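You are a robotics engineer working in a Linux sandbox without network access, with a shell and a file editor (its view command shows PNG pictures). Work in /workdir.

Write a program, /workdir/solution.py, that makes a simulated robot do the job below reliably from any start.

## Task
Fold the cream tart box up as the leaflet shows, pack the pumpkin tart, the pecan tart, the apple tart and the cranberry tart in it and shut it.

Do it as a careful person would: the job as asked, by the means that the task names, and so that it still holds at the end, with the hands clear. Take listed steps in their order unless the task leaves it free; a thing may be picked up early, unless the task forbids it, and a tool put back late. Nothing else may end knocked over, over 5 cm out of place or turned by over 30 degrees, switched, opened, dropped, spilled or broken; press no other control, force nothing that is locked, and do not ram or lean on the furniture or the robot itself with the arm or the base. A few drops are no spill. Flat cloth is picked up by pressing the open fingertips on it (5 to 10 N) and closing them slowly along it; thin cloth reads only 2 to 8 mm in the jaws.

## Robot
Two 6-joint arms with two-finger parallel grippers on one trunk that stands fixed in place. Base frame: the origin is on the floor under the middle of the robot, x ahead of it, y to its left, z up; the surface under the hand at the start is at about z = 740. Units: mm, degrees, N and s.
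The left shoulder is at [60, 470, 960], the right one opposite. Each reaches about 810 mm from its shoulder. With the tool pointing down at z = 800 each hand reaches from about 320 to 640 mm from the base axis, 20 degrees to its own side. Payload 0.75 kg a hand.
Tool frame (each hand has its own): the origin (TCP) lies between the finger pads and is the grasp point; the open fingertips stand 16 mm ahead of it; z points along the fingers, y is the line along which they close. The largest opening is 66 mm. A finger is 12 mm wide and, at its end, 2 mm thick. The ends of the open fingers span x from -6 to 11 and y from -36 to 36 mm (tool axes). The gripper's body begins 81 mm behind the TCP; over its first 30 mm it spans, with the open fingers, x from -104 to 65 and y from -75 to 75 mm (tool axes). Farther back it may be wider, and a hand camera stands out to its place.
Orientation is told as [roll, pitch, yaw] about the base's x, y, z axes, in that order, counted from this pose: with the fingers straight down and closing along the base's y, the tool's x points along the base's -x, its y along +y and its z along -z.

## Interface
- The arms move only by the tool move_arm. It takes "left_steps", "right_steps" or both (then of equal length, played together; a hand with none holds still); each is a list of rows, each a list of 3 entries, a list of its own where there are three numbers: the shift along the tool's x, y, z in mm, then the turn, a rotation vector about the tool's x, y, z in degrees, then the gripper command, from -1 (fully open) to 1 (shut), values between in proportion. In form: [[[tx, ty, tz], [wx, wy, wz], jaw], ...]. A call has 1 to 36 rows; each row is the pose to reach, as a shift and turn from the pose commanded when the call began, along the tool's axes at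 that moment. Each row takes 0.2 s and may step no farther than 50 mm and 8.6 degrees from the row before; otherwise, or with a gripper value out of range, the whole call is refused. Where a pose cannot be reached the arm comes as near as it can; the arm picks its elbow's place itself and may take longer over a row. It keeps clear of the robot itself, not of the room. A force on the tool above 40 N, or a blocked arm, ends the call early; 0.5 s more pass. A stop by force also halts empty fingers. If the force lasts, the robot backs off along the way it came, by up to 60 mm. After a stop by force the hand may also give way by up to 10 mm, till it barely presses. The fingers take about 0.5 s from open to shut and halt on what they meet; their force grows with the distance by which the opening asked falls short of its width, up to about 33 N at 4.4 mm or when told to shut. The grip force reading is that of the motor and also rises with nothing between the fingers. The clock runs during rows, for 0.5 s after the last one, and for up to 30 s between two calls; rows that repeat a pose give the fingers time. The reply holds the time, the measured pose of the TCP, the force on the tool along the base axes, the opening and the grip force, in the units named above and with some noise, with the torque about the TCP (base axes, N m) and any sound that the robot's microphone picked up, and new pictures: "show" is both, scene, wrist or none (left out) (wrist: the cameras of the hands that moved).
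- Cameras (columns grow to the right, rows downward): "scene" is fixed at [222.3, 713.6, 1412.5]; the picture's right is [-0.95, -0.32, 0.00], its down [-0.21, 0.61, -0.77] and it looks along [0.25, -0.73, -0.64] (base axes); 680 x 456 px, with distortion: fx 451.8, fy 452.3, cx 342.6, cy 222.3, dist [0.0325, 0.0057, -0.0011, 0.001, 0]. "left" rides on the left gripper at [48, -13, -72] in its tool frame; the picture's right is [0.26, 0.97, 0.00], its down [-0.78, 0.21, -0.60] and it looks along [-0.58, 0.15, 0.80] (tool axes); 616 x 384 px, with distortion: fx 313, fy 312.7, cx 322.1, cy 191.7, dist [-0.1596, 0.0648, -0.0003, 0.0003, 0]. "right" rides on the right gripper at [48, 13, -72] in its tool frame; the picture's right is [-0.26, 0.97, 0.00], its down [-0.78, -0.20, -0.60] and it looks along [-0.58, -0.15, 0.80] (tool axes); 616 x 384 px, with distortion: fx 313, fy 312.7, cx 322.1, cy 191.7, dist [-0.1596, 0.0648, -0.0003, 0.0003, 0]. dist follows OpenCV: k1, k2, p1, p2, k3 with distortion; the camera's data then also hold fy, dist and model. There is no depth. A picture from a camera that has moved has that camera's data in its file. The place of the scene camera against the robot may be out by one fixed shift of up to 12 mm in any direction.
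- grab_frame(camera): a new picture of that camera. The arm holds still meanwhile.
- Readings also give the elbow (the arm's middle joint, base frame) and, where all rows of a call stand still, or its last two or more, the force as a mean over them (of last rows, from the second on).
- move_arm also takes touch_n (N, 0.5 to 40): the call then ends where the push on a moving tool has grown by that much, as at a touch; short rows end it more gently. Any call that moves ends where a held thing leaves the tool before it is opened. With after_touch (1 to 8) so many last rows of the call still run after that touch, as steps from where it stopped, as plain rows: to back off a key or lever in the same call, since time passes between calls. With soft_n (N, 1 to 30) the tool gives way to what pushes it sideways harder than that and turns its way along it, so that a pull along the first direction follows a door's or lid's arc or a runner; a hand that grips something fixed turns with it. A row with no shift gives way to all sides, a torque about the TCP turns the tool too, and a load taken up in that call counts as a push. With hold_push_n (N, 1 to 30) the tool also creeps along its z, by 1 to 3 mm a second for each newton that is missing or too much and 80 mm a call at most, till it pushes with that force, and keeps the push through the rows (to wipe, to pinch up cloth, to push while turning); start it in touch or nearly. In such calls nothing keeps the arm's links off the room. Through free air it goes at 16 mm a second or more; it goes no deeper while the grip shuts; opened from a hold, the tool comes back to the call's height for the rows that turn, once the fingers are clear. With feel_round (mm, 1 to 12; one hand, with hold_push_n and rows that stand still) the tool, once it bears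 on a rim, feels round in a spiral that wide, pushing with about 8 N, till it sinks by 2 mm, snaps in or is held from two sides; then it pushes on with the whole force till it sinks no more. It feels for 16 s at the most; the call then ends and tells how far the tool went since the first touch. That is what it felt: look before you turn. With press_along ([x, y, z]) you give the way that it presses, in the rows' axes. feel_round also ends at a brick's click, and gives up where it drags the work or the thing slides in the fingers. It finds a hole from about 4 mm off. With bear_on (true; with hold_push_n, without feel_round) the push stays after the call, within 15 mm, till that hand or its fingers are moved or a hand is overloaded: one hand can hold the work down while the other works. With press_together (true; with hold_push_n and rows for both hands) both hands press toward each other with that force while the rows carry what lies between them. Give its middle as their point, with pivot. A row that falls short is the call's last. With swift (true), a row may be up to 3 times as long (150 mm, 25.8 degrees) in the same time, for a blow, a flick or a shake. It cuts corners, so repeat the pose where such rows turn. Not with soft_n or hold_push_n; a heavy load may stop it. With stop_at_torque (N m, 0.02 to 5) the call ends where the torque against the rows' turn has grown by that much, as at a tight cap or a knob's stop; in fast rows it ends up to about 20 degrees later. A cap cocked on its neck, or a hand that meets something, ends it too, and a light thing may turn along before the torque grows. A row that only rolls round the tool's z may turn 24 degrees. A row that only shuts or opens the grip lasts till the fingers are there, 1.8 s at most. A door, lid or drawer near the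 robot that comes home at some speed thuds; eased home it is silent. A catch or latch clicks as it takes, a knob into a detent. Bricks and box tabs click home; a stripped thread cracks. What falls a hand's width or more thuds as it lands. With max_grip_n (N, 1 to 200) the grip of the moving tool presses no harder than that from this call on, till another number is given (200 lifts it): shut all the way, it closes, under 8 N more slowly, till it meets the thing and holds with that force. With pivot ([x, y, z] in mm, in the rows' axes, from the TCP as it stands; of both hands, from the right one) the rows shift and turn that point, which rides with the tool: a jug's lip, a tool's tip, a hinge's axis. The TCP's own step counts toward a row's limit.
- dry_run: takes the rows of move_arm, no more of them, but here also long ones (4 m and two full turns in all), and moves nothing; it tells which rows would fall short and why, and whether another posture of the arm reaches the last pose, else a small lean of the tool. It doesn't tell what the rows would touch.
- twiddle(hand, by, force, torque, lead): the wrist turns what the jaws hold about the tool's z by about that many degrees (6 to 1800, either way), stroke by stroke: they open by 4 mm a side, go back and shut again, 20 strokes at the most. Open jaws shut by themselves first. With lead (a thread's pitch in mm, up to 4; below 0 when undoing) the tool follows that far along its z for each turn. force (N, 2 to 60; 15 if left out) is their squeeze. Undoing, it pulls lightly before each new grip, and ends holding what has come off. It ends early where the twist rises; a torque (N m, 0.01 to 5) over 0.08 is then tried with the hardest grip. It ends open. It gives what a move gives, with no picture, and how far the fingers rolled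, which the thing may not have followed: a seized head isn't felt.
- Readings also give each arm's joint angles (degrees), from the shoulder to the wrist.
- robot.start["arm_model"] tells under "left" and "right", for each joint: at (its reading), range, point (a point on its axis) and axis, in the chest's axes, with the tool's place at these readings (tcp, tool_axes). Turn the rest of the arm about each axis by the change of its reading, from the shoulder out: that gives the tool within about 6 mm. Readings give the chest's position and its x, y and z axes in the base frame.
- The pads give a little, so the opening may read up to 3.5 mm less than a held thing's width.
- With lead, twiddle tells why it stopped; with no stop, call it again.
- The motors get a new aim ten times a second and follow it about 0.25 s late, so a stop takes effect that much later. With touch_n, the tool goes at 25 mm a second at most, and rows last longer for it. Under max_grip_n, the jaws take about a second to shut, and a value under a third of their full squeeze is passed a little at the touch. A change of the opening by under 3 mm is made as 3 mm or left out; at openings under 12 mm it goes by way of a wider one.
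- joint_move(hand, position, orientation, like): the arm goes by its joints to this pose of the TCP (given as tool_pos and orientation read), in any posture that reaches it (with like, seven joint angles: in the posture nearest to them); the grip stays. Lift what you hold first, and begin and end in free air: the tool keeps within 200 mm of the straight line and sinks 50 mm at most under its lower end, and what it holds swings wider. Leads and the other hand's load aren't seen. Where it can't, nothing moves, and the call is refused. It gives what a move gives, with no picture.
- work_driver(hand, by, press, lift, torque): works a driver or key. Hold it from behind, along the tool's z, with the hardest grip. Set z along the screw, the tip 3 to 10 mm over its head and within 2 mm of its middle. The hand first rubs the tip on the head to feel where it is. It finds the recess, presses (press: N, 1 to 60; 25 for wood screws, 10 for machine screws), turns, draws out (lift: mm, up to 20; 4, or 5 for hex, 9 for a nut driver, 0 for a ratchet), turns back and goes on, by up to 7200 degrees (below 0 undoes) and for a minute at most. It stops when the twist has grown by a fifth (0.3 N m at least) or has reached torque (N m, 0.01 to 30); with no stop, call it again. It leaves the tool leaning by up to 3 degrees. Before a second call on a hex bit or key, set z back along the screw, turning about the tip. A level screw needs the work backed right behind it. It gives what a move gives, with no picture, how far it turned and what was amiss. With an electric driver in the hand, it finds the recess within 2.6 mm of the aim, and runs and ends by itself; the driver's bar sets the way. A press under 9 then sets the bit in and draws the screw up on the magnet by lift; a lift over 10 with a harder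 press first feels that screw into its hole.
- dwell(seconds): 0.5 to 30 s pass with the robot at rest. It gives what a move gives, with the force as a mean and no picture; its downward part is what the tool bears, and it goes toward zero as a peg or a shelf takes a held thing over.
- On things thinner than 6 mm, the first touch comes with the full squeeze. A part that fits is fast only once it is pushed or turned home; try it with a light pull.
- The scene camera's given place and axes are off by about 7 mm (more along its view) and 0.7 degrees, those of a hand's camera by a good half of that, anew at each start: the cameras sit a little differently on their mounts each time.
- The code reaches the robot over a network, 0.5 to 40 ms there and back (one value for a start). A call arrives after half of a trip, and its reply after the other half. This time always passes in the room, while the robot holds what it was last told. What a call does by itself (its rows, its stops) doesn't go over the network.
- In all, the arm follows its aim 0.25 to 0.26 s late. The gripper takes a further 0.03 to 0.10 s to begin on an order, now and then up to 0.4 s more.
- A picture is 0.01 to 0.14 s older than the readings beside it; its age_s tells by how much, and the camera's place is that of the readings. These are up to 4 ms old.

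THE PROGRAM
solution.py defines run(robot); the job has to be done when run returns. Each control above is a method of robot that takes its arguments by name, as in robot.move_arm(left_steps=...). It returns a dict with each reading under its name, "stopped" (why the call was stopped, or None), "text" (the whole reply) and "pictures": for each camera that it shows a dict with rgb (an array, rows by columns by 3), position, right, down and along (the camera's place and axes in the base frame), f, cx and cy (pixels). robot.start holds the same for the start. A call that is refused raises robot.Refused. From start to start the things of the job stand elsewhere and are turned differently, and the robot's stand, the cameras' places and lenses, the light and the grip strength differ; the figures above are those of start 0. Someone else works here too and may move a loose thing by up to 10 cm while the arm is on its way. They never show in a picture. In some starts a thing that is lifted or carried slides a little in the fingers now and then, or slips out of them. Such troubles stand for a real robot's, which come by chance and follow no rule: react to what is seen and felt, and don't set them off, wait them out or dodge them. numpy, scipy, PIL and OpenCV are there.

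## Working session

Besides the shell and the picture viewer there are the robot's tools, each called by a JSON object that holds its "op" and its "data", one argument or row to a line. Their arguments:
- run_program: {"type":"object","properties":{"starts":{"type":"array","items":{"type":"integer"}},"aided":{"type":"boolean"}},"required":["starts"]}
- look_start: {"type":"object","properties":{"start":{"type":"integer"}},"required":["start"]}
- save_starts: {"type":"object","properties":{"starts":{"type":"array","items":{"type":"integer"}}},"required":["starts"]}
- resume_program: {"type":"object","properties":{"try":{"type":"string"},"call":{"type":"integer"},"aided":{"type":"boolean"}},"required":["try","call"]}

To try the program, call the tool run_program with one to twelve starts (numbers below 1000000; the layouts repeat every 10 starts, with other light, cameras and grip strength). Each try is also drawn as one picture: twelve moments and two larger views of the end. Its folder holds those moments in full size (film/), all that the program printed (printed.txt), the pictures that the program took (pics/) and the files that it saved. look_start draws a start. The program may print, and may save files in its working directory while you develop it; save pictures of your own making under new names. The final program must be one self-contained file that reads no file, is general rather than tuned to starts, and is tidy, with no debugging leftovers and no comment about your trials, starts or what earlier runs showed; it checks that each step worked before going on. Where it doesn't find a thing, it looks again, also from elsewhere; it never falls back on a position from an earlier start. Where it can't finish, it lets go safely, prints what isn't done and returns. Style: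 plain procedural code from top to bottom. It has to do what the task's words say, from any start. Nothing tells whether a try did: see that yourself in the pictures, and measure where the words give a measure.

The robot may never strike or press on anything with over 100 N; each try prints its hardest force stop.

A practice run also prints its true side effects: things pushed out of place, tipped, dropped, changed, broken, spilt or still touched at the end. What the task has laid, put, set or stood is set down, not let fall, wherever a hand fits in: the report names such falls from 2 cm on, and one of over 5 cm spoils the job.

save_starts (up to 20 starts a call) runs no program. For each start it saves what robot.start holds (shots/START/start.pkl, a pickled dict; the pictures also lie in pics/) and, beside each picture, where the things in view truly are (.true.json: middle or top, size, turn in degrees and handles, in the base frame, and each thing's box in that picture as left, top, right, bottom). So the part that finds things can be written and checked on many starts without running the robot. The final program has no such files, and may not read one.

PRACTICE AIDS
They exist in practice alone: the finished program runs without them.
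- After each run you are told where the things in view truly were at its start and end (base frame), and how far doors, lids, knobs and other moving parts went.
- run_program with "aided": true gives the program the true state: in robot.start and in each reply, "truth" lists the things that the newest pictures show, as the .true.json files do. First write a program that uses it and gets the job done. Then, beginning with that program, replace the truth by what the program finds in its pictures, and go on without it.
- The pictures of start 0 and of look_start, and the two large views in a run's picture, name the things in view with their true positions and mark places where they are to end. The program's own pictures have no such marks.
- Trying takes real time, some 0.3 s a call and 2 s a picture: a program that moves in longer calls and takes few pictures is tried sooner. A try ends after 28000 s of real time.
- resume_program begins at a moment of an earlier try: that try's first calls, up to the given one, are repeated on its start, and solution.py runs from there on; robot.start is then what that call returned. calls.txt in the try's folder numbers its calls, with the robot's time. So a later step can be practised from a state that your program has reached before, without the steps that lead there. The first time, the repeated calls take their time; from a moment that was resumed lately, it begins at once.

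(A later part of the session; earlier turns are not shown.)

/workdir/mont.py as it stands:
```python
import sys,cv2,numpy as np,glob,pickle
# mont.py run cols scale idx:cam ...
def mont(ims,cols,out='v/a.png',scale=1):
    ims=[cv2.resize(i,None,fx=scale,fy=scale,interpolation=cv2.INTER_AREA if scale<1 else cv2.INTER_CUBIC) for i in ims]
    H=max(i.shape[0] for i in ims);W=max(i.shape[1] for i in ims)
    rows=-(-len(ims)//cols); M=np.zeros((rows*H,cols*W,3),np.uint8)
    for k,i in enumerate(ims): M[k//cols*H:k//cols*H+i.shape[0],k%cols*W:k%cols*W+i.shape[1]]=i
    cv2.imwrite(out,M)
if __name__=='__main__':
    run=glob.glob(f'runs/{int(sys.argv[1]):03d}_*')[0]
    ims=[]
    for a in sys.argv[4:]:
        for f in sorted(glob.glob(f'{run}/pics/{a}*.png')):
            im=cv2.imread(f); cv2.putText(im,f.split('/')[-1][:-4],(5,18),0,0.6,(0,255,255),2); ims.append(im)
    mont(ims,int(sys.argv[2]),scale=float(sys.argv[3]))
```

```bash
cd /workdir && wc -l src/*.py && cat build.sh go.sh && cat src/j_steps.py src/z_run.py
```

```text
   404 src/a_arm.py
    74 src/b_box.py
   264 src/c_see.py
   399 src/d_find.py
   245 src/e_plan.py
   310 src/f_steps.py
   230 src/g_pack.py
   100 src/h_shut.py
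   118 src/i_place.py
   126 src/j_steps.py
    34 src/z_run.py
  2304 total
#!/bin/bash
# build.sh [dev tail file]
cd /workdir; cat src/[a-z]_*.py > main.py; cp main.py solution.py
if [ -n "$1" ]; then cat $1 >> solution.py; fi
#!/bin/bash
# go.sh [STOP]
cd /workdir; sed -e "s/^STOP=.*/STOP=${1:-None}/" tail_dev.py > v/tail.py
./build.sh v/tail.py; python -c "import solution"


# ---------------------------------------------------------------- the leaflet's steps

def edge_height(name):
    R, t = folded(job.angles)[name]
    return (t + R @ (PANELS[name].hinge + free_edge(name) * PANELS[name].outward))[2] - CARD


def list_steps():
    steps = []

    def make(words, name, plan, act, done, after, top=None, follows=False, needs=()):
        """after gives, for each hinge that the step may change, its lowest, its usual and its highest angle.

        A step that follows is done without moving the box; needs are steps that are made up for first if they do not hold.
        """
        step = SimpleNamespace(words=words, name=name, plan=plan, act=act, done=done, after=after, top=top, follows=follows,
                               needs=needs, tried=[])
        expect(step, {**steps[-1].before, **{hinge: a[1] for hinge, a in steps[-1].after.items()}} if steps else job.angles)
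        return step

    def lifting(name, after):
        return make(f'lift the {name}', name, plan_pick, pick, lambda: edge_height(name) > 5, after)

    def folding(name, plan, act, least, after, top=None, needs=()):
        return make(f'fold the {name}', name, plan, act, lambda: job.angles[name] >= least, after, top, needs=needs)

    for side in SIDES:
        steps.append(lifting(side, {side: (0, 18, 45)}))
        steps.append(folding(side, plan_side, fold_side, 85, {**dict.fromkeys(family(side), (-55, -38, 10)), side: (0, 93, 120)}, 163))
    for ear in FRONT_EARS + BACK_EARS:
        steps.append(folding(ear, plan_ear, fold_ear, 82 + 2 * (ear in BACK_EARS), {ear: (-55, 89, 120), PANELS[ear].parent: (60, 83, 105)}, 156))
    back_ears = steps[-2:]
    # a side that leans out lifts its ear into the way of the wall top
    for side in SIDES:
        steps.append(make(f'stand the {side} upright', side, plan_side, stand_side, lambda side=side: job.angles[side] > 85, {side: (70, 90, 100)}, 100))
    upright = steps[-2:]
    steps.append(lifting('inner wall', {'front wall': (0, 0, 18), 'wall top': (0, 8, 20), 'inner wall': (0, 4, 40)}))
    steps.append(make('fold the front wall', 'front wall', plan_raise, raise_front,
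                      lambda: job.angles['front wall'] > 15 and job.angles['wall top'] + job.angles['inner wall'] > 55,
                      {'front wall': (0, 30, 80), 'wall top': (0, 56, 90), 'inner wall': (0, 20, 130),
                       **dict.fromkeys(SIDES, (72, 87, 96)), **dict.fromkeys(FRONT_EARS, (70, 85, 98))}))
    steps.append(make('roll the inner wall in and lock it', 'inner wall', plan_roll, roll_front, lambda: bool(job.locked),
                      {'front wall': (20, 90, 96), 'wall top': (0, 86, 90), 'inner wall': (20, 93, 185), **dict.fromkeys(SIDES, (75, 90, 96)),
                       **dict.fromkeys(FRONT_EARS, (80, 90, 100)), **dict.fromkeys(BACK_EARS, (70, 89, 100))}, needs=upright))
    steps.append(lifting('lid flap', {'lid flap': (0, 19, 45)}))
    lid = {'back wall': (0, 42, 66), 'lid': (-6, 14, 36), 'lid flap': (-30, 15, 36)}
    steps.append(folding('back wall', plan_lift, lift_lid, 20, {**lid, **dict.fromkeys(BACK_EARS, (70, 89, 100))}, needs=back_ears))
    for wing in WINGS:
        steps.append(folding(wing, plan_wing, clamp_fold, 87, {**lid, 'lid flap': (-40, 0, 30), wing: (0, 93, 120)}, 168))
    steps.append(folding('lid flap', plan_flap, clamp_fold, 58, {**lid, 'back wall': (0, 17, 60), 'lid flap': (-30, 75, 100)}, 138))
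    for k, kind in enumerate(FILLINGS):
        steps.append(make(f'pack the {kind} tart', kind, plan_put, pack, functools.partial(is_packed, kind), {}, follows=k > 0))
    steps.append(make('shut the lid', 'lid', plan_shut, shut, lambda: job.angles['back wall'] + job.angles['lid'] > 174,
                      {'back wall': (10, 88, 93), 'lid': (10, 92, 98), 'lid flap': (60, 86, 100)}, follows=True))
    return steps


def retreat():
    """Open the fingers and take both hands up and away."""
    for hand in sorted(HANDS, key=lambda hand: hand == job.holder):
        try:
            move(hand, [(None, None, None, NO_FORCE)], newtons=13)
            if arm[hand].width < 25 and opening(hand) > 0.8:
                grip(hand, min(opening(hand) + 15, OPEN), rest=1, max_grip_n=200)
            shift(hand, 6 * Z)
            if air(hand, joints(hand), other=False) < 25:
                lift_off(hand, 120, back=25)
        except (Trouble, job.robot.Refused) as trouble:
            print(f'Backing off: {trouble}.')
    job.holder = None


def check(step, finished):
    """Look at what a step has done."""
    ranges = {hinge: (low, high) for hinge, (low, _, high) in step.after.items()}
    before, usual = dict(job.angles), {**job.angles, **{hinge: a[1] for hinge, a in step.after.items()}}
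    try:
        job.angles = usual if finished else before
        look(ranges, wide=not finished)
    except Trouble:
        job.angles = before if finished else usual
        look(ranges, wide=True)
    if step.act is pack:
        look_for_tarts([step.name] if finished else list(FILLINGS))
    if step.act is roll_front and job.clicks >= TABS and job.angles['front wall'] > 83:
        job.locked = FRONT + SIDES + FRONT_EARS
        job.angles.update({hinge: usual[hinge] for hinge in job.locked})


def attempt(steps):
    """Try the first of these steps once and look at what has come of it."""
    step, finished = steps[0], False
    job.tried = step.tried
    try:
        if not step.follows:
            make_room(steps)
        if step.act is pack:
            pack(step.name)
        else:
            chosen = choose(step.plan(job.angles, step.name, step.top))
            step.tried.append((chosen.hand, chosen.way[1][1]))
            step.act(chosen)
        let_go()
        finished = True
    except (Trouble, job.robot.Refused) as trouble:
        print(f'Trying to {step.words}: {trouble}.')
        retreat()
    check(step, finished)
    if step.top and finished and job.angles[step.name] > 50:
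        step.top = min(step.top + 1.2 * (step.after[step.name][1] - job.angles[step.name]), 170)


def carry_out(steps):
    """Do the first of these steps, and again if the pictures show that it has not held."""
    step, job.doubted = steps[0], np.zeros(3)
    for _ in range(6):
        if step.done():
            return
        for need in step.needs:
            if not need.done():
                attempt([need] + steps)
        attempt(steps)
    if not step.done():
        raise Trouble(f'could not {step.words}')


# ---------------------------------------------------------------- the job

def begin(robot):
    vars(job).update(robot=robot, reply=robot.start, clicks=0, looks=0, holder=None, locked=(),
                     pose=None, angles=dict.fromkeys(PANELS, 0.0), room=[PLATFORM], fixed=[PLATFORM], edge=(X, 0),
                     packed=[], tarts={}, cache={})
    for hand in HANDS:
        arm[hand] = SimpleNamespace(offset=np.zeros(6), shift=np.zeros(3), mount=np.zeros(6), width=OPEN)
        take_up(hand)
    job.first_views = {camera: make_view(camera, picture) for camera, picture in robot.start['pictures'].items()}


def run(robot):
    begin(robot)
    steps = list_steps()
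    try:
        survey([job.first_views['scene']])
        look_for_tarts(list(FILLINGS))
        allot_slots()
        while steps:
            carry_out(steps)
            steps.pop(0)
    except (Trouble, robot.Refused) as trouble:
        print(f'Giving up: {trouble}. Not done: ' + '; '.join(step.words for step in steps) + '.')
        retreat()
    else:
        print('The box is folded, packed and shut.')
    for hand in HANDS:
        try:
            park(hand)
        except (Trouble, robot.Refused) as trouble:
            print(f'The {hand} arm stays where it is: {trouble}.')
```

```bash
cd /workdir && cat src/h_shut.py && cat tail_dev.py
```

```text
# ---------------------------------------------------------------- shutting the lid

def on_outside(box, name, y, off=0.0):
    R, t = box.places[name]
    return t + R @ [0, y, -CARD - off]


def over_corner(box, hinge, low, high, along, flip, touches, force=NO_FORCE):
    """A waypoint with one fingertip on each of two points."""
    R = astride(hinge, np.degrees(np.arctan2((high - low)[2], (low - high) @ hinge[1])), along, flip)
    return spot((low + high) / 2 - R @ fingertip(0, 0), R, min(np.linalg.norm(high - low), OPEN), box, touches, force)


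def shut_from_behind(angles, along, flip):
    """The shut fingers swing the lid up and let it back; now there is room to open them and push lower down.

    The wings pass the ears only with the back wall upright, so one finger stays on it while the other tips the lid over.
    """
    hinge, start, way = hinge_frame(shape(angles), 'back wall'), np.array([angles['back wall'], angles['lid']]), []
    R = astride(hinge, 66, along, flip)
    # hinge angles, the upper fingertip's distance from the lid's hinge, opening, push
    stages = ((start - [4, 2], 185, 0, 0), (start - [4, 2], 130, 0, 0), (start + [12, 5], 130, 0, 0), ((60, 28), 130, 0, 0),
              ((82, 30), 130, 0, 1), ((62, 24), 130, 0, 0), ((45, 14), 125, 0, 0), ((45, 14), 80, 63, 0), ((45, 14), 48, 63, 0),
              ((62, 18), 48, 63, 1), ((76, 21), 48, 63, 2), ((86, 26), 48, 63, 4))
    for bends, reach, width, push in stages:
        now = shape(angles, zip(LID, bends))
        p = touching(now, 'lid', (0, 134 + min(reach, 130)), R, width, -flip)
        way.append(spot(p + max(0, reach - 130) * now.places['lid'][0][:, 1], R, width, now, LID, -push * Y))
    for lid, forward, down in ((33, 7, 2), (45, 8, 3), (53, 6, 3), (59, 2, 4), (68, 1, 4)):
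        now = shape(angles, zip(LID, (90, lid)))
        wall, top = on_outside(now, 'back wall', 117), on_outside(now, 'lid', 182)
        way.append(over_corner(now, hinge, wall, top, along, flip, LID, -forward * Y - down * Z))
    p, R, width, *_ = way[-1]
    return way + [spot(p - 45 * R[:, 2], R, width, now, LID)]


def shut_from_the_front(angles, along, flip, lean):
    """A finger's flank presses the front wall to the table; then the fingers take the lid's corner, tuck the flap in and press the lid down."""
    def box(lid, flap):
        return shape(angles, zip(LID, (88, lid, flap)))

    hinge, flap, touches = hinge_frame(shape(angles), 'front wall'), min(angles['lid flap'], 88), FRONT + LID
    R = astride(hinge, 45, along, flip)
    finger = finger_points(0, flip)
    flank = min(finger[finger[:, 2] == 4] @ R.T, key=lambda point: point[2])
    way = [spot([0, -73.8, 54.5] - flank + by, R, 0, box(59, flap), FRONT, -press * Z)
           for by, press in (([0, -40, 55], 0), (12 * Z, 0), (0, 27), ([0, -6, 12], 0), ([0, -55, 25], 0), ([0, -55, 80], 0))]
    # the lid's and the flap's angles, the outer finger's place on the flap, and the fingers' gaps to flap and lid
    for lid, bend, reach, off, above in ((60, flap, 32, 10, 12), (70, flap, 32, 10, 0), (70, flap, 32, 0, 0), (71, 90, 32, 0, 0),
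                                         (72, 103, 32, 0, 0), (77, 100, 28, 0, 0), (81, 95, 20, 0, 0)):
        now = box(lid, bend)
        front, top = on_outside(now, 'lid flap', 286 + reach, off), on_outside(now, 'lid', 262, above)
        way.append(over_corner(now, hinge, front, top, along, flip, touches))
    R = astride(hinge, lean, along, flip)
    for lid in (81, 87, 94):
        way.append(spot(touching(box(lid, 90), 'lid', (0, 262), R, 52, -flip), R, 52, box(lid, 90), touches))
    return way + [raised(way[-1], 120)]


def plan_shut(angles, *_):
    front = [option(abs(along) / 6 + (lean - 15) / 5, shut_from_the_front(angles, along, flip, lean))
             for along, flip, lean in itertools.product(LEANS, FLIPS, (15, 28))]
    rear = [option(abs(along) / 6, shut_from_behind(angles, along, flip)) for along, flip in itertools.product(LEANS, FLIPS)]
    plan = task(front, rear, together=((slice(0, 3), slice(0, -1, 2)), (slice(2, None), slice(-3, None))))
    plan.boxes = [shape(angles), plan.boxes[-1]]
    return plan


def shut(chosen):
    front, rear, near, far = chosen.way, chosen.help, chosen.hand, OTHER[chosen.hand]
    hover(far, rear, chosen.help_posture)
    job.holder = far
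    hover(near, front, chosen.posture)
    glance(near)
    for hand in HANDS:
        grip(hand, 0)
    go(near, front[:2], step=20)
    go(near, slack(front[2:3]) + front[2:3], step=5, newtons=7)
    go(far, rear[:2], step=20)
    go(far, rear[2:5], step=14)
    wait(2)
    go(far, rear[5:9], step=14)
    for k in range(9, len(rear) - 2):
        go(far, [rear[k]], step=6, degrees=3, newtons=2)
        if np.linalg.norm((measured(far)[0] - arm[far].p) / [22, 22, 10]) > 1:
            go(far, slack(rear[k - 1:5:-1] + rear[1::-1]), step=10)
            raise Trouble('the lid jams')
    go(near, slack(front[2:4]), step=6, newtons=7)
    go(near, front[4:6], step=15)
    go(far, rear[-2:-1], step=6, degrees=3)
    for point in front[6:-1]:
        go(near, [point], step=5, degrees=3)
    move(near, [(None, None, None, -10 * Z)], rest=2)
    wait(3)
    go(far, rear[-1:], step=12)
    move(near, [(None, None, None, NO_FORCE)])
    shift(near, 20 * Z, step=4)
    lift_off(near, 120)

import sys, time, glob; sys.path.insert(0,'/workdir')
import dev
TRIES=4
STOP=None
OVERRIDE=False
TRACE=('s12',)
AB=lambda n:''.join(w[0] for w in n.split()).upper()
def true_state():
    T=job.robot.things; b=T.get('cream tart box')
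    if not b: return None,{}
    p=np.array([*b['centre'][:2],b['yaw']],float); g0,g1=job.gauge
    p=np.r_[(turn(Z,g1[2]-g0[2])@((p-g0)*[1,1,0]))[:2]+g1[:2],p[2]+g1[2]-g0[2]]
    return p,{n:T['cream tart box '+n]['now'] for n in HINGES if 'cream tart box '+n in T}
def compare(label):
    if not hasattr(job,'gauge'): return
    p,A=true_state()
    if p is None: print('  ',label,job.pose,' '.join(f'{AB(n)} {job.angles[n]:.0f}' for n in HINGES if abs(job.angles[n])>1.5)); return
    bad=[n for n in A if abs(A[n]-job.angles[n])>(4 if n not in ('wall top','inner wall') else 12)]
    print('  ',label,job.pose,'err',job.pose-p,' '.join(f"{AB(n)} {job.angles[n]:.0f}/{A.get(n,np.nan):.0f}"+'!'*(n in bad) for n in HINGES if n in bad or abs(job.angles[n]-job.shown.get(n,0))>2.5),'n',job.robot.n)
    job.shown=dict(job.angles)
    return p,A,bad
_look=look
def look(ranges=None,wide=False):
    tag=job.robot.tag; job.robot.tag='look'; job.asked=(ranges,wide); job.robot.mark('look'); failed=False
    try: views=_look(ranges,wide)
    except Trouble as e:
        job.fails=getattr(job,'fails',0)+1
        if not OVERRIDE or not job.robot.things or (job.fails==1 and sys._getframe(1).f_code.co_name=='check'): print('   look failed'); job.robot.tag=tag; raise
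        print('   LOOK FAILED',e); views=[]; failed=True
    job.fails=0; r=compare(f'look {len(views)}'); job.robot.tag=tag
    if OVERRIDE and r:
        p,A,bad=r
        if failed or np.abs(job.pose-p).max()>7: print('   OVERRIDE pose'); job.pose=p
        for n in bad:
            if failed or abs(A[n]-job.angles[n])>10: print('   OVERRIDE',n); job.angles[n]=A[n]
    return views
_drag=drag
def drag(path): print('   drag',path[0],path[-1],'n',job.robot.n); _drag(path)
_carry=carry
def carry(path): print('   carry',path[0],path[-1],'n',job.robot.n); _carry(path)
_choose=choose
def choose(plan):
    c=_choose(plan); print('   hand',c.hand,'cost %.1f clear %.0f'%(c.cost,c.clear),'posture',c.posture,'n',job.robot.n); return c
_tarts=look_for_tarts
def look_for_tarts(kinds):
    tag=job.robot.tag; job.robot.tag='tarts'; job.asked=kinds; job.robot.mark('tarts')
    try: _tarts(kinds)
    finally:
        job.robot.tag=tag; T=job.robot.things
        print('   tarts',*[f"{k} {in_frame(job.pose,job.tarts[k])[:2]}"+(f" err {job.tarts[k]-T[k+' tart']['centre']}" if k+' tart' in T else '') for k in kinds if k in job.tarts],'n',job.robot.n)
_wait=wait
def wait(seconds):
    _wait(seconds)
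    if seconds>=2 and job.robot.things: peek()
def peek(label='hold'):
    tag=job.robot.tag; job.robot.tag='peek'; job.robot.grab_frame(camera='scene'); job.robot.tag=tag; p,A=true_state()
    if p is not None: print('     ',label,p-job.pose,' '.join(f'{AB(n)} {A[n]:.0f}' for n in A if abs(A[n]-job.angles[n])>4),'n',job.robot.n)
_go=go
def go(hand,way,**o):
    if job.robot.tag not in TRACE or (hand==job.holder and job.robot.tag!='s22') or sys._getframe(1).f_code.co_name not in ('roll_front','shut'): return _go(hand,way,**o)
    for pt in way:
        _go(hand,[pt],**o); tag=job.robot.tag; job.robot.tag='peek'; job.robot.grab_frame(camera='scene')
        if tag=='s22': job.robot.grab_frame(camera=OTHER[hand])
        job.robot.tag=tag; p,A=true_state()
        Q,t=frame(p if p is not None else job.pose); P,R=measured(hand); w=opening(hand)
        tips=sorted([((P+R@fingertip(w,s)-t)@Q)[1:] for s in (1,-1)],key=lambda v:v[0]); want=sorted([(pt[0]+pt[1]@fingertip(pt[2],s))[1:] for s in (1,-1)],key=lambda v:v[0])
        print('     ',hand[0],'tips',*[np.round(v).astype(int) for v in tips],'want',*[np.round(v).astype(int) for v in want],'F',*[np.round(job.reply[h+'_force']@Q)[1:].astype(int) for h in (hand,OTHER[hand])],
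              'box',np.round((p-job.pose)@Q) if p is not None else '',' '.join(f'{AB(n)} {A[n]:.0f}' for n in (LID+WINGS+BACK_EARS if tag=='s22' else FRONT+SIDES+FRONT_EARS) if n in A),job.robot.n)
_check=check
def check(step,finished):
    _check(step,finished); job.tries=len(step.tried) if step.act is not pack else 0
    if job.tries>=TRIES and not step.done(): raise Trouble('too many tries')
_lock=lock_front
def lock_front(hand):
    if job.robot.things: peek('rolled')
    c=job.clicks; r=_lock(hand); print('      clicks',job.clicks-c,'n',job.robot.n); return r
def trial(robot):
    if robot.start['time_s']>1:
        d,first=dev.find_mark(robot.start); job.angles=dict.fromkeys(PANELS,0.); steps=list_steps()[int(d['tag'][4:]):]
        dev.restore(globals(),first); dev.restore(globals(),d); job.robot,job.reply=robot,robot.start
        robot.things={**d['things'],**robot.things}; robot.n=d['n']; robot.mark('surveyed')
    else:
        begin(robot); steps=list_steps(); survey([job.first_views['scene']]); job.shown={}
        b=robot.things.get('cream tart box'); job.gauge=(np.array([*b['centre'][:2],b['yaw']],float) if b else job.pose.copy(),job.pose.copy())
        look_for_tarts(list(FILLINGS)); allot_slots(); robot.mark('surveyed')
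        job.variant=int(abs(robot.start['left_tool_pos'][0])*10)%2; print('variant',job.variant)
        if job.variant==0:
            for s in steps[8:10]: s.done=lambda: not steps[0].tried or steps[0].act is not roll_front or min(job.angles[n] for n in SIDES)>85; s.scores=lambda:np.zeros(len(PLACES))
    try:
        while steps:
            k=23-len(steps)
            if (STOP is not None and k>=STOP) or job.reply['time_s']>2500: return
            job.tries=0; robot.tag=f's{k}'; robot.mark(f'step{k}'); print(k,steps[0].words,'n',robot.n,'t %.0f'%job.reply['time_s'])
            carry_out(steps); steps.pop(0)
    except (Trouble,robot.Refused) as e: print('GIVING UP',e); retreat()
    else: print('DONE clicks',job.clicks)
    for h in HANDS: park(h)
run=dev.guarded(trial,globals())
```

```bash
cd /workdir && cat src/f_steps.py
```

```text
# ---------------------------------------------------------------- the folds

LEANS = (0, -12, 12, -24, 24, -36, 36)
FLIPS = (1, -1)


def family(name):
    return tuple(other for other in PANELS if name in lineage(other))


def free_edge(name):
    """How far a panel reaches out from its hinge."""
    panel = PANELS[name]
    return ((panel.outline - panel.hinge) @ panel.outward).max()


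def plan_pick(angles, name, _):
    """A panel that lies flat is nipped by its cut edge, with the other finger inside its hinge, and levered up."""
    box = shape(angles, {hinge: 0 for hinge in lineage(name)})
    hinge, choices = hinge_frame(box, name), []
    flat = [other for other, (R, _) in box.places.items() if R[2, 2] > 0.9]
    twists = (50, 44, 38) if name == 'inner wall' else (34,)
    for offset, twist, along, flip in itertools.product((0, -30, 30) if name in SIDES else (0,), twists, LEANS[:5], FLIPS):
        def at(out, width, force=NO_FORCE, offset=offset, along=along, flip=flip):
            R = astride(hinge, out, along, flip)
            inner = hinge[0] + offset * hinge[2] + (free_edge(name) - 30 - width / 2) * hinge[1] + CARD * Z
            return spot(standing(R, width, -flip, inner), R, width, box, flat, force)
        way = [raised(at(3, OPEN)), at(3, OPEN), at(-twist / 2, 58), at(-twist, 56), raised(at(-24, OPEN))]
        choices.append(option(abs(offset) / 20 + abs(along) / 3 + (twists[0] - twist) / 3, way, at=at, twist=twist, hinge=hinge))
    return task(choices)


def pick(chosen):
    hand, tilt, (_, outward, axis, _) = chosen.hand, 3.2, chosen.hinge
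    squeeze, inward = ((9, 4), (12, 4), (15, 7))[len(job.tried) % 3]
    get_ready(chosen)

    def lean(out, width, jaws=None, **options):
        p, R, *_ = chosen.at(out, width)
        go(hand, [(p, R, width if jaws is None else jaws, -28 * Z - inward * outward * (jaws == 0))], **options)

    p, R, *_ = chosen.at(tilt, OPEN)
    go(hand, [(p + 15 * Z, R, OPEN, NO_FORCE)], step=30)
    go(hand, [(p + 3 * Z, R, OPEN, NO_FORCE)], step=8)
    lean(tilt, OPEN, rest=1)
    while tilt > 0:
        torque = job.reply[hand + '_wrist_torque'] @ frame(job.pose)[0] @ axis
        if torque < -0.25:
            break
        tilt -= 0.3 + 0.8 * max(torque, 0)
        lean(tilt, OPEN)
    for twist in (13, chosen.twist):
        move(hand, [(None, None, 0)], max_grip_n=squeeze)
        width = opening(hand)
        lean(-twist, width, 0, degrees=3.5, rest=2)
        if twist == 13:
            lean(-8, width, 0, degrees=3)
            lean(-3, OPEN, degrees=3)
            lean(tilt, OPEN, degrees=3)
    if opening(hand) > width - 14:
        wait(2)
        lean(8 - twist, width, 0, degrees=4)
    move(hand, [(None, None, min(OPEN, width + 8), NO_FORCE)], max_grip_n=200, newtons=13)
    p, R, *_ = chosen.at(-24, OPEN)
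    go(hand, [(p + 10 * Z, R, OPEN, NO_FORCE)])
    lift_off(hand)


def fold_over(chosen, first, seconds, back, step=8):
    """Come down to the start, push the panel over, hold it there to set the crease, and let it spring back."""
    hand, way = chosen.hand, chosen.way
    get_ready(chosen)
    go(hand, [raised(way[1], 16)], step=30)
    go(hand, way[1:first], step=6, rest=1)
    go(hand, way[first:-1], step=step, rest=2)
    wait(seconds)
    go(hand, slack(way[-3:-3 - back:-1]), step=14, newtons=8)


def plan_side(angles, name, top):
    """The outer finger slides under the side and pushes it up and well over."""
    box, s, start = shape(angles), PANELS[name].outward[0], angles[name]
    hinge, choices = hinge_frame(box, name), []
    stages = [(0, 60), (0, 45), (22, 42), (35, 40), (50, 39), (65, 38)] if start < 40 else [(start - 20, 38), (start - 5, 38)]
    stages += [(angle, 38) for angle in (80, 95, 110, 122, 134, 143, 151) if start < angle < top - 2] + [(top, 38)]
    outs = (30, 22) if top > 120 else (8, 14)
    for y, out, along, flip in itertools.product((-40, 40), outs, LEANS, FLIPS):
        R, way = astride(hinge, out, along, flip), []
        for angle, reach in stages:
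            now, flat = shape(angles, {name: max(angle, start) if start < 40 else angle}), (s * (81.5 + reach), y)
            p = touching(now, name, flat, R, OPEN, flip) if angle else standing(R, OPEN, flip, np.array([*flat, 0.5]))
            push = np.interp(angle, [0, 50, 135, 143, 151, 160], [0, 5, 6.5, 10, 16, 20]) * (angle > start)
            way.append(spot(p, R, OPEN, now, family(name) + ('front wall', 'back wall'), push * now.places[name][0][:, 2]))
        choices.append(option(abs(along) / 6 + abs(outs[0] - out) / 2, [raised(way[0])] + way + [raised(way[len(way) // 2])]))
    return task(choices, [(s * x, t * y) for x, y in ((10, 45), (-15, 50), (-35, 55)) for t in (1, -1)])


def fold_side(chosen):
    fold_over(chosen, 3, 8, 7)
    lift_off(chosen.hand)


def stand_side(chosen):
    fold_over(chosen, 3, 1, 2)
    lift_off(chosen.hand)


def plan_ear(angles, name, top):
    """The outer finger sweeps the ear round, in front of the floor and on toward the side."""
    panel, box, start = PANELS[name], shape(angles), angles[name]
    s, t, hinge, choices = np.sign(panel.hinge[0]), panel.outward[1], hinge_frame(box, panel.parent), []
    for lean, tilt, yaw, flip in itertools.product((28, 20, 12, 4, 36), (8, 0, -8, -16), (0, 20), FLIPS):
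        R, way = turn(-t * X, lean) @ turn(Z, yaw * s * t) @ astride(hinge, tilt, 0, flip), []
        for angle in (start, *np.linspace(start + 5, top, 9)):
            now = shape(angles, {name: angle, panel.parent: max(angles[panel.parent], 82 * (0 < angle < 110))})
            push, width = np.clip(angle / 35, 0, 2.5) * (angle > start) * now.places[name][0][:, 2], np.interp(angle, [0, 60], [54, 34])
            p = touching(now, name, (s * 103, t * 124), R, width, flip) + 16 * flip * R[:, 1] * (angle == start)
            way.append(spot(p, R, width, now, (name, 'front wall', 'back wall'), push))
        choices.append(option(abs(lean - 28) / 4 + (8 - tilt) / 2 + yaw / 20, [raised(way[0])] + way + [raised(way[5])]))
    return task(choices, [(s * x, t * y) for x, y in ((20, -20), (0, -35), (-25, -40), (-30, 0))])


def fold_ear(chosen):
    fold_over(chosen, 2, 3, 4, step=10)
    lift_off(chosen.hand)


TABS = 2
FRONT_HOLDS = ((0, 15), (0, 35), (-25, 30), (25, 30))


def plan_raise(angles, *_):
    """A finger slides under the inner wall and raises the whole front.

    It lets go, pushes again close above the wall top and draws that narrow strip over, so that it takes its crease.
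    """
    hinge, (Q, t), choices = hinge_frame(shape(angles), 'front wall'), shape(angles).places['inner wall'], []
    edge = t + Q @ [0, -187.2, -CARD]
    # hinge angles, the fingertip's distance from the inner wall's hinge (at first from where its edge touches), push inward and down, opening
    stages = [(None, 25, 0, 0, 30), (None, 0, 0, 0, 30), ((7, 10, 14), 35, 1, -1, 30), ((22, 14, 16), 33, 2, -1, 30),
              ((42, 16, 16), 32, 3, -1, 36), ((62, 16, 16), 32, 3, 0, 44), ((80, 16, 16), 32, 3, 0, 52),
              ((50, 16, 16), 32, 0, 0, 60), ((18, 20, 24), 32, 0, 0, 60), ((18, 20, 24), 13, 0, 0, 60),
              ((43, 15, 18), 13, 1, -1, 60), ((65, 18, 18), 13, 3, 0, 60), ((82, 22, 20), 13, 5, 1, 60), ((91, 30, 22), 13, 8, 4, 60),
              ((92, 50, 22), 13, 8, 9, 60), ((92, 72, 22), 13, 6, 13, 60), ((75, 74, 22), 13, 1, 13, 60), ((58, 80, 22), 13, -1, 13, 60),
              ((42, 90, 22), 13, -1, 13, 60), ((27, 100, 22), 13, 0, 12, 60), ((12, 114, 22), 13, 0, 10, 60),
              ((28, 88, 18), 13, 0, 0, 60), ((34, 45, 18), 13, 0, 0, 60)]
    start = np.array([angles[name] for name in FRONT])
    if start.sum() > 50:        # the inner wall stands already
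        stages = [(tuple(start * [0.4, 0.8, 1]), 13, 0, 0, 60), (tuple(start), 13, 0, 0, 60)] + stages[10:]
    for out, along, flip in itertools.product((30, 22), LEANS[:5], FLIPS):
        R, way = astride(hinge, out, along, flip), []
        for bends, reach, inward, down, width in stages:
            now, flat = shape(angles, zip(FRONT, bends or ())), (0, -138.7 - reach)
            under = np.array([0, min(edge[1] + edge[2] / 2, -174) - reach, 0.5])
            p = touching(now, 'inner wall', flat, R, width, flip) if bends else standing(R, width, flip, under)
            way.append(spot(p, R, width, now, FRONT + FRONT_EARS, inward * Y - down * Z))
        choices.append(option(abs(along) / 6 + (30 - out) / 2, [raised(way[0], HOVER + 40 * (start.sum() > 50))] + way + [raised(way[-1], 130)]))
    return task(choices, FRONT_HOLDS)


def raise_front(chosen):
    hand, way = chosen.hand, chosen.way
    get_ready(chosen)
    go(hand, [raised(way[1], 16)], step=30)
    go(hand, way[1:3], step=6, rest=1)
    go(hand, way[3:-3], step=7, rest=2)
    wait(4)
    go(hand, way[-3:-1], step=8, newtons=8)
    lift_off(hand, 130)


def plan_roll(angles, *_):
    """The outer finger stands the front wall up and backs it; the inner one rolls the inner wall over the ears and down.

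    That finger first presses the narrow wall top down. Then it slides toward the free edge, so that its drag keeps that strip over.
    """
    hinge, choices = hinge_frame(shape(angles), 'front wall'), []
    middle, outward = hinge[:2]
    walls = [*np.linspace(min(angles['front wall'], 50), 89, 4), 89]
    # the bend above the wall, lean, the fingertip's distance from the inner wall's hinge, push inward and down
    stages = [(112, 26, 22, 2, 7), (120, 21, 29, 1, 5), (133, 15, 32, -1, 5), (147, 8, 34, -1, 5), (163, 2, 36, -1, 4)]
    for along, flip in itertools.product(LEANS, FLIPS):
        way = []
        for wall, out, width, inward in zip(walls, (14, 22, 33, 44, 44), [OPEN] * 4 + [48], (0, 2.5, 4, 4.5, 4.5)):
            R, now = astride(hinge, out, along, flip), shape(angles, {'front wall': wall})
            way.append(spot(touching(now, 'front wall', (0, -122), R, width, flip), R, width, now, FRONT + FRONT_EARS, -inward * outward))
        way.insert(0, spot(way[0][0] + 12 * outward, *way[0][1:3], *way[0][4:]))
        for height, down in ((45, 0), (36, 15)):
            p = touching(now, 'front wall', (0, -81.5 - height), R, 23, flip)
            way.append(spot(p, R, 23, now, FRONT + FRONT_EARS, -4.5 * outward - down * Z))
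        for bent, out, reach, inward, down in stages:
            top, flat = min(bent - 22, 95), (0, -138.7 - reach)
            R, now = astride(hinge, out, along, flip), shape(angles, zip(FRONT, (88, top, bent - top)))
            Q, t = now.places['inner wall']
            width = np.clip(((middle - t - Q @ [*flat, -CARD]) @ outward + 3.5) / abs(R[:, 1] @ outward), 12, OPEN)
            way.append(spot(touching(now, 'inner wall', flat, R, width, -flip), R, width, now, FRONT + FRONT_EARS, -inward * outward - down * Z))
        p = way[-1][0]
        rocked = [spot(p + (R - Q) @ fingertip(width, flip), Q, width, now, FRONT + FRONT_EARS) for Q in turn(hinge[2], [-15, 8]) @ R]
        choices.append(option(abs(along) / 6, [raised(way[0], 130)] + way + rocked + [raised(way[-1])]))
    return task(choices, FRONT_HOLDS)


def lock_front(hand):
    """With the doubled wall in the jaws, rock it about the outer fingertip until the tabs click into the floor."""
    grip(hand, 0, rest=2, max_grip_n=200)
    _, outward, axis, _ = (frame(job.pose)[0] @ v for v in hinge_frame(shape(job.angles), 'front wall'))
    p, R = measured(hand)
    side = np.sign(R[:, 1] @ outward)
    pivot = p + R @ fingertip(opening(hand), side)
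    arm[hand].p, arm[hand].R, arm[hand].force = p, R, NO_FORCE
    # each change of the squeeze has the fingers close up anew
    for newtons, out in ((33, 5), (30, 10), (33, 14), (30, 7), (33, 0), (30, -8), (20, 0), (19, 7), (20, 0)):
        Q = turn(axis, -out) @ R
        move(hand, [(pivot - Q @ fingertip(opening(hand), side), Q)], degrees=2, rest=1, max_grip_n=newtons)
        if job.clicks >= TABS:
            break
    move(hand, [(pivot - R @ fingertip(opening(hand), side), R)], degrees=2, max_grip_n=200)
    grip(hand, 35, rest=2)


def roll_front(chosen):
    hand, way = chosen.hand, chosen.way
    get_ready(chosen)
    go(hand, way[1:2], step=15)
    go(hand, way[2:6], step=6, degrees=3)
    for _ in range(3):
        go(hand, way[6:8], step=6, degrees=3, rest=1)
        go(hand, way[8:9], step=3, newtons=4, rest=3)
        more = 0.0
        for p, R, width, force, *_ in way[9:-3]:
            go(hand, [(p, R, width, force - more * Z)], step=6, degrees=3)
            more = np.clip(more + 0.8 * (measured(hand)[0] - arm[hand].p)[2], 0, 9)
        lock_front(hand)
        if job.clicks >= TABS:
            break
    lift_off(hand, back=40)


LID_HOLDS = ((0, 10), (0, -20), (-25, -20), (25, -20))


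def plan_lift(angles, *_):
    """A finger slides under the flap and swings the lid up until the back wall stands."""
    hinge, start, choices = hinge_frame(shape(angles), 'back wall'), [angles[name] for name in LID], []
    stages = [(None, 56, 1), (None, 33, 1), ((4, 0, 0), 26, 1), ((12, 1, 0), 22, 1), ((25, 4, 0), 20, 1), ((40, 7, 0), 20, 1),
              ((55, 12, 0), 22, 1), ((70, 18, 0), 24, 0.9), ((82, 26, 0), 24, 0.8), ((90, 34, 0), 24, 0.8)]
    for out, along, flip in itertools.product((45, 38), LEANS, FLIPS):
        way = []
        for bends, reach, scale in stages:
            R, now, flat = astride(hinge, out * scale, along, flip), shape(angles, zip(LID, np.maximum(bends or 0, start))), (0, 286 + reach)
            p = touching(now, 'lid flap', flat, R, 40, flip) if bends else standing(R, 40, flip, np.array([*flat, np.clip(start[2] / 5 - 1, 0.5, 4)]))
            way.append(spot(p, R, 40, now, LID + WINGS))
        p, R, *rest = way[5]
        choices.append(option(abs(along) / 6 + (45 - out) / 2, [raised(way[0])] + way + [(p - 45 * R[:, 2], R, *rest)]))
    return task(choices, LID_HOLDS)


def lift_lid(chosen):
    fold_over(chosen, 3, 3, 4, step=14)
    go(chosen.hand, chosen.way[-1:])


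def clamp_way(angles, name, stages, flat, pointing, flip, gape, touches):
    """The way of a hand that takes a panel by its faces and carries it through the stages."""
    way = []
    for back, width, changes in [(55, gape, stages[0]), (0, gape, stages[0])] + [(0, 0, s) for s in stages[1:]] + [(50, 25, stages[4])]:
        now = shape(angles, changes)
        Q, t = now.places[name]
        R = Q @ tool_axes(pointing, flip * Z)
        way.append(spot(t + Q @ [*flat, 0] - R @ [2.5, 0, 16 + back], R, width, now, touches))
    return way


def plan_wing(angles, name, top):
    s, choices = PANELS[name].outward[0], []
    stages = [{name: angle} for angle in np.linspace(angles[name], top, 9)]
    for stage in stages[4:]:
        stage['lid flap'] = -60     # the hand brushes the flap aside
    for (k, slant), flip in itertools.product(enumerate((34, 40, 28, 20)), FLIPS):
        way = clamp_way(angles, name, stages, (s * 110.7, 254), turn(Z, -s * slant) @ -Y, flip, 30, (name, 'lid', 'lid flap'))
        choices.append(option(3 * k, way))
    return task(choices, LID_HOLDS)


def plan_flap(angles, name, top):
    start, choices = np.array([angles[hinge] for hinge in LID]), []
    for slant, flip, wall in itertools.product((0, 15, -15, 30, -30, 45, -45), FLIPS, (40, 25, 10)):
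        stages = [dict(zip(LID, bends)) for bends in np.linspace(start, (wall, 10, top), 9)]
        way = clamp_way(angles, name, stages, (0, 306), turn(Z, slant) @ -Y, flip, 50, (name,))
        choices.append(option(abs(slant) / 5 + (40 - wall) / 5, way))
    return task(choices, LID_HOLDS)


def clamp_fold(chosen):
    hand, way = chosen.hand, chosen.way
    get_ready(chosen)
    go(hand, way[:2], step=14)
    grip(hand, 0, rest=1)
    if opening(hand) < 0.8:
        grip(hand, way[0][2])
        go(hand, way[:1], step=14)
        raise Trouble('the fingers missed the card')
    for first in (2, 6):        # the crease sets better the second time
        go(hand, way[first:-1], step=12, rest=1)
        wait(3)
        go(hand, way[-3:4:-1], step=14, rest=2)
    grip(hand, 25)
    go(hand, way[-1:])
```

```bash
cd /workdir && ls runs | tail -14 && sed -n '/^13 /,$p' runs/090_start60/out.txt | cut -c1-220 | head -120; cat m.py | head -40
```

```text
089_start56
089_start58
090_start60
090_start61
090_start62
090_start63
090_start64
090_start65
090_start66
090_start67
090_start68
090_start69
090_start73
090_start78
13 lift the lid flap n 621 t 969
   hand left cost 0.0 clear 18 posture 0 n 621
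   look 2 [385.4 -62.7   6.4] err [-0.1  0.6 -0.5] WT 86/78 IW 93/101 LF 18/18 LFE 90/90 n 647
14 fold the back wall n 647 t 1012
   hand left cost 2.0 clear 18 posture 0 n 647
      hold [ 1.4 -0.5  0.6] WT 78 IW 101 LBE 168 n 662
   look 2 [386.9 -63.7   6.5] err [ 2.4 -0.4 -0.5] LBE 97/99 n 674
   hand left cost 0.0 clear 18 posture 1 n 674
      hold [ 0.5 -3.5  0.6] BW 91 n 691
   look 4 [384.6 -67.    6.7] err [ 1.2  0.3 -0.2] BW 42/42 L 13/14 n 712
15 fold the left lid wing n 712 t 1112
   hand left cost 0.0 clear 6 posture 0 n 712
      hold [ 0.4 -0.7  0.3] LF -38 LLW 158 n 727
      hold [-4.6  1.3 -1.7] BW 37 LF -35 LLW 157 n 731
   look 2 [377.7 -63.5   3.1] err [1.3 0.8 0.1] LF -1/2 LLW 87/86 n 744
16 fold the right lid wing n 744 t 1168
   carry [377.7 -63.5   3.1] [400. -50.  18.] n 744
   look 2 [402.7 -48.2  18. ] err [0.3 0.1 0. ]  n 763
   hand left cost 0.0 clear 6 posture 0 n 763
      hold [ 1.7 -0.1  0.1] L 6 LF -40 RLW 157 n 777
      hold [ 8.7 -3.1  3.1] L 6 LF -30 RLW 158 n 781
   look 4 [414.6 -52.3  23.7] err [ 0.1  0.  -0.2] RLW 89/89 n 803
17 fold the lid flap n 803 t 1262
   carry [414.6 -52.3  23.7] [380. -50.  -6.] n 803
   look 4 [382.9 -48.8  -6.2] err [ 0.4  0.5 -0.2]  n 830
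   hand left cost 6.0 clear 14 posture 0 n 830
      hold [-0.7 -0.6  0.2] LF 137 n 845
      hold [-0.7 -0.6  0.2] LF 137 n 849
   look 2 [380.4 -48.5  -6.1] err [-1.   0.8 -0.1] BW 24/22 LF 69/69 n 864
18 pack the pumpkin tart n 864 t 1356
   look 4 [381.9 -49.2  -5.9] err [0.4 0.1 0.2]  n 894
   tarts pumpkin [ 28.6 -29.3] err [8.3 2.7 0. ] n 900
19 pack the pecan tart n 900 t 1412
   look 2 [381.7 -49.7  -5.8] err [ 0.2 -0.4  0.2]  n 921
   tarts pecan [-32.6 -27.5] err [7.4 2.2 0. ] n 927
20 pack the apple tart n 927 t 1454
   look 2 [381.6 -49.   -6. ] err [0.1 0.3 0. ]  n 948
   tarts apple [30.3 30. ] err [ 6.8 -0.2  0. ] n 954
21 pack the cranberry tart n 954 t 1493
   look 2 [381.1 -48.9  -5.9] err [-0.3  0.4  0.1]  n 974
   tarts cranberry [-33.8  32.8] err [7.9 2.2 0. ] n 981
22 shut the lid n 981 t 1531
   hand right cost 0.0 clear 12 posture 0 n 981
      hold [-2.1 -2.6 -0.2] WT 92 IW 87 L 25 n 994
      hold [ 15.9 -27.6   2.8] WT 94 IW 86 BW 76 L 51 LF 144 n 1018
   look failed
   look 4 [389.5 -75.8   1.7] err [ 0.  -0.5 -0.3] BW 17/16 L 43/44 LF 87/86 LLW 83/75! n 1057
   hand right cost 0.0 clear 18 posture 1 n 1057
      hold [ 0.7 -1.   0.8] WT 95 IW 86 L 68 LLW 75 RBE 100 n 1070
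Trying to shut the lid: the lid jams.
   look 4 [390.5 -76.2   1.2] err [ 1.   0.1 -0.8] BW 26/25 LLW 75/75 n 1098
   hand right cost 0.0 clear 16 posture 1 n 1098
      hold [ 1.8 -0.3 -0.3] WT 95 IW 85 L 67 n 1111
Trying to shut the lid: the lid jams.
   look 2 [390.8 -76.4   1.1] err [ 0.3 -0.1  0.1]  n 1132
   hand right cost 0.0 clear 15 posture 0 n 1132
      hold [-1.6 -2.4  0. ] WT 95 IW 84 L 65 n 1145
      hold [ 15.4 -11.4   2. ] WT 94 IW 85 BW 84 L 60 LF 135 LLW 46 n 1169
   look 4 [403.3 -72.2   0.8] err [-0.2  1.1 -0.2] BW 51/51 L 52/51 LLW 75/62! n 1192
GIVING UP too many tries
calls 1197 robot s 1883.2 real s 3609 cpu 238 16:36:41
import sys,cv2,glob,numpy as np,dev
from mont import mont
# m.py run cols scale [call numbers | tags]
run=glob.glob(f'runs/{sys.argv[1]}*')[0]; cols=int(sys.argv[2]); scale=float(sys.argv[3]); rest=sys.argv[4:]; ims=[]
for d in dev.load(run):
    for c,p in (d['r'].get('pictures') or {}).items():
        if not rest or str(d['n']) in rest or d['tag'] in rest or any('-' in x and int(x.split('-')[0])<=d['n']<=int(x.split('-')[1]) for x in rest):
            im=np.ascontiguousarray(p['rgb'][...,::-1]); cv2.putText(im,f"{d['n']} {c} {d['tag']}",(5,22),0,.8,(0,255,255),2); ims.append(im)
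mont(ims,cols,scale=scale); print(len(ims))
```

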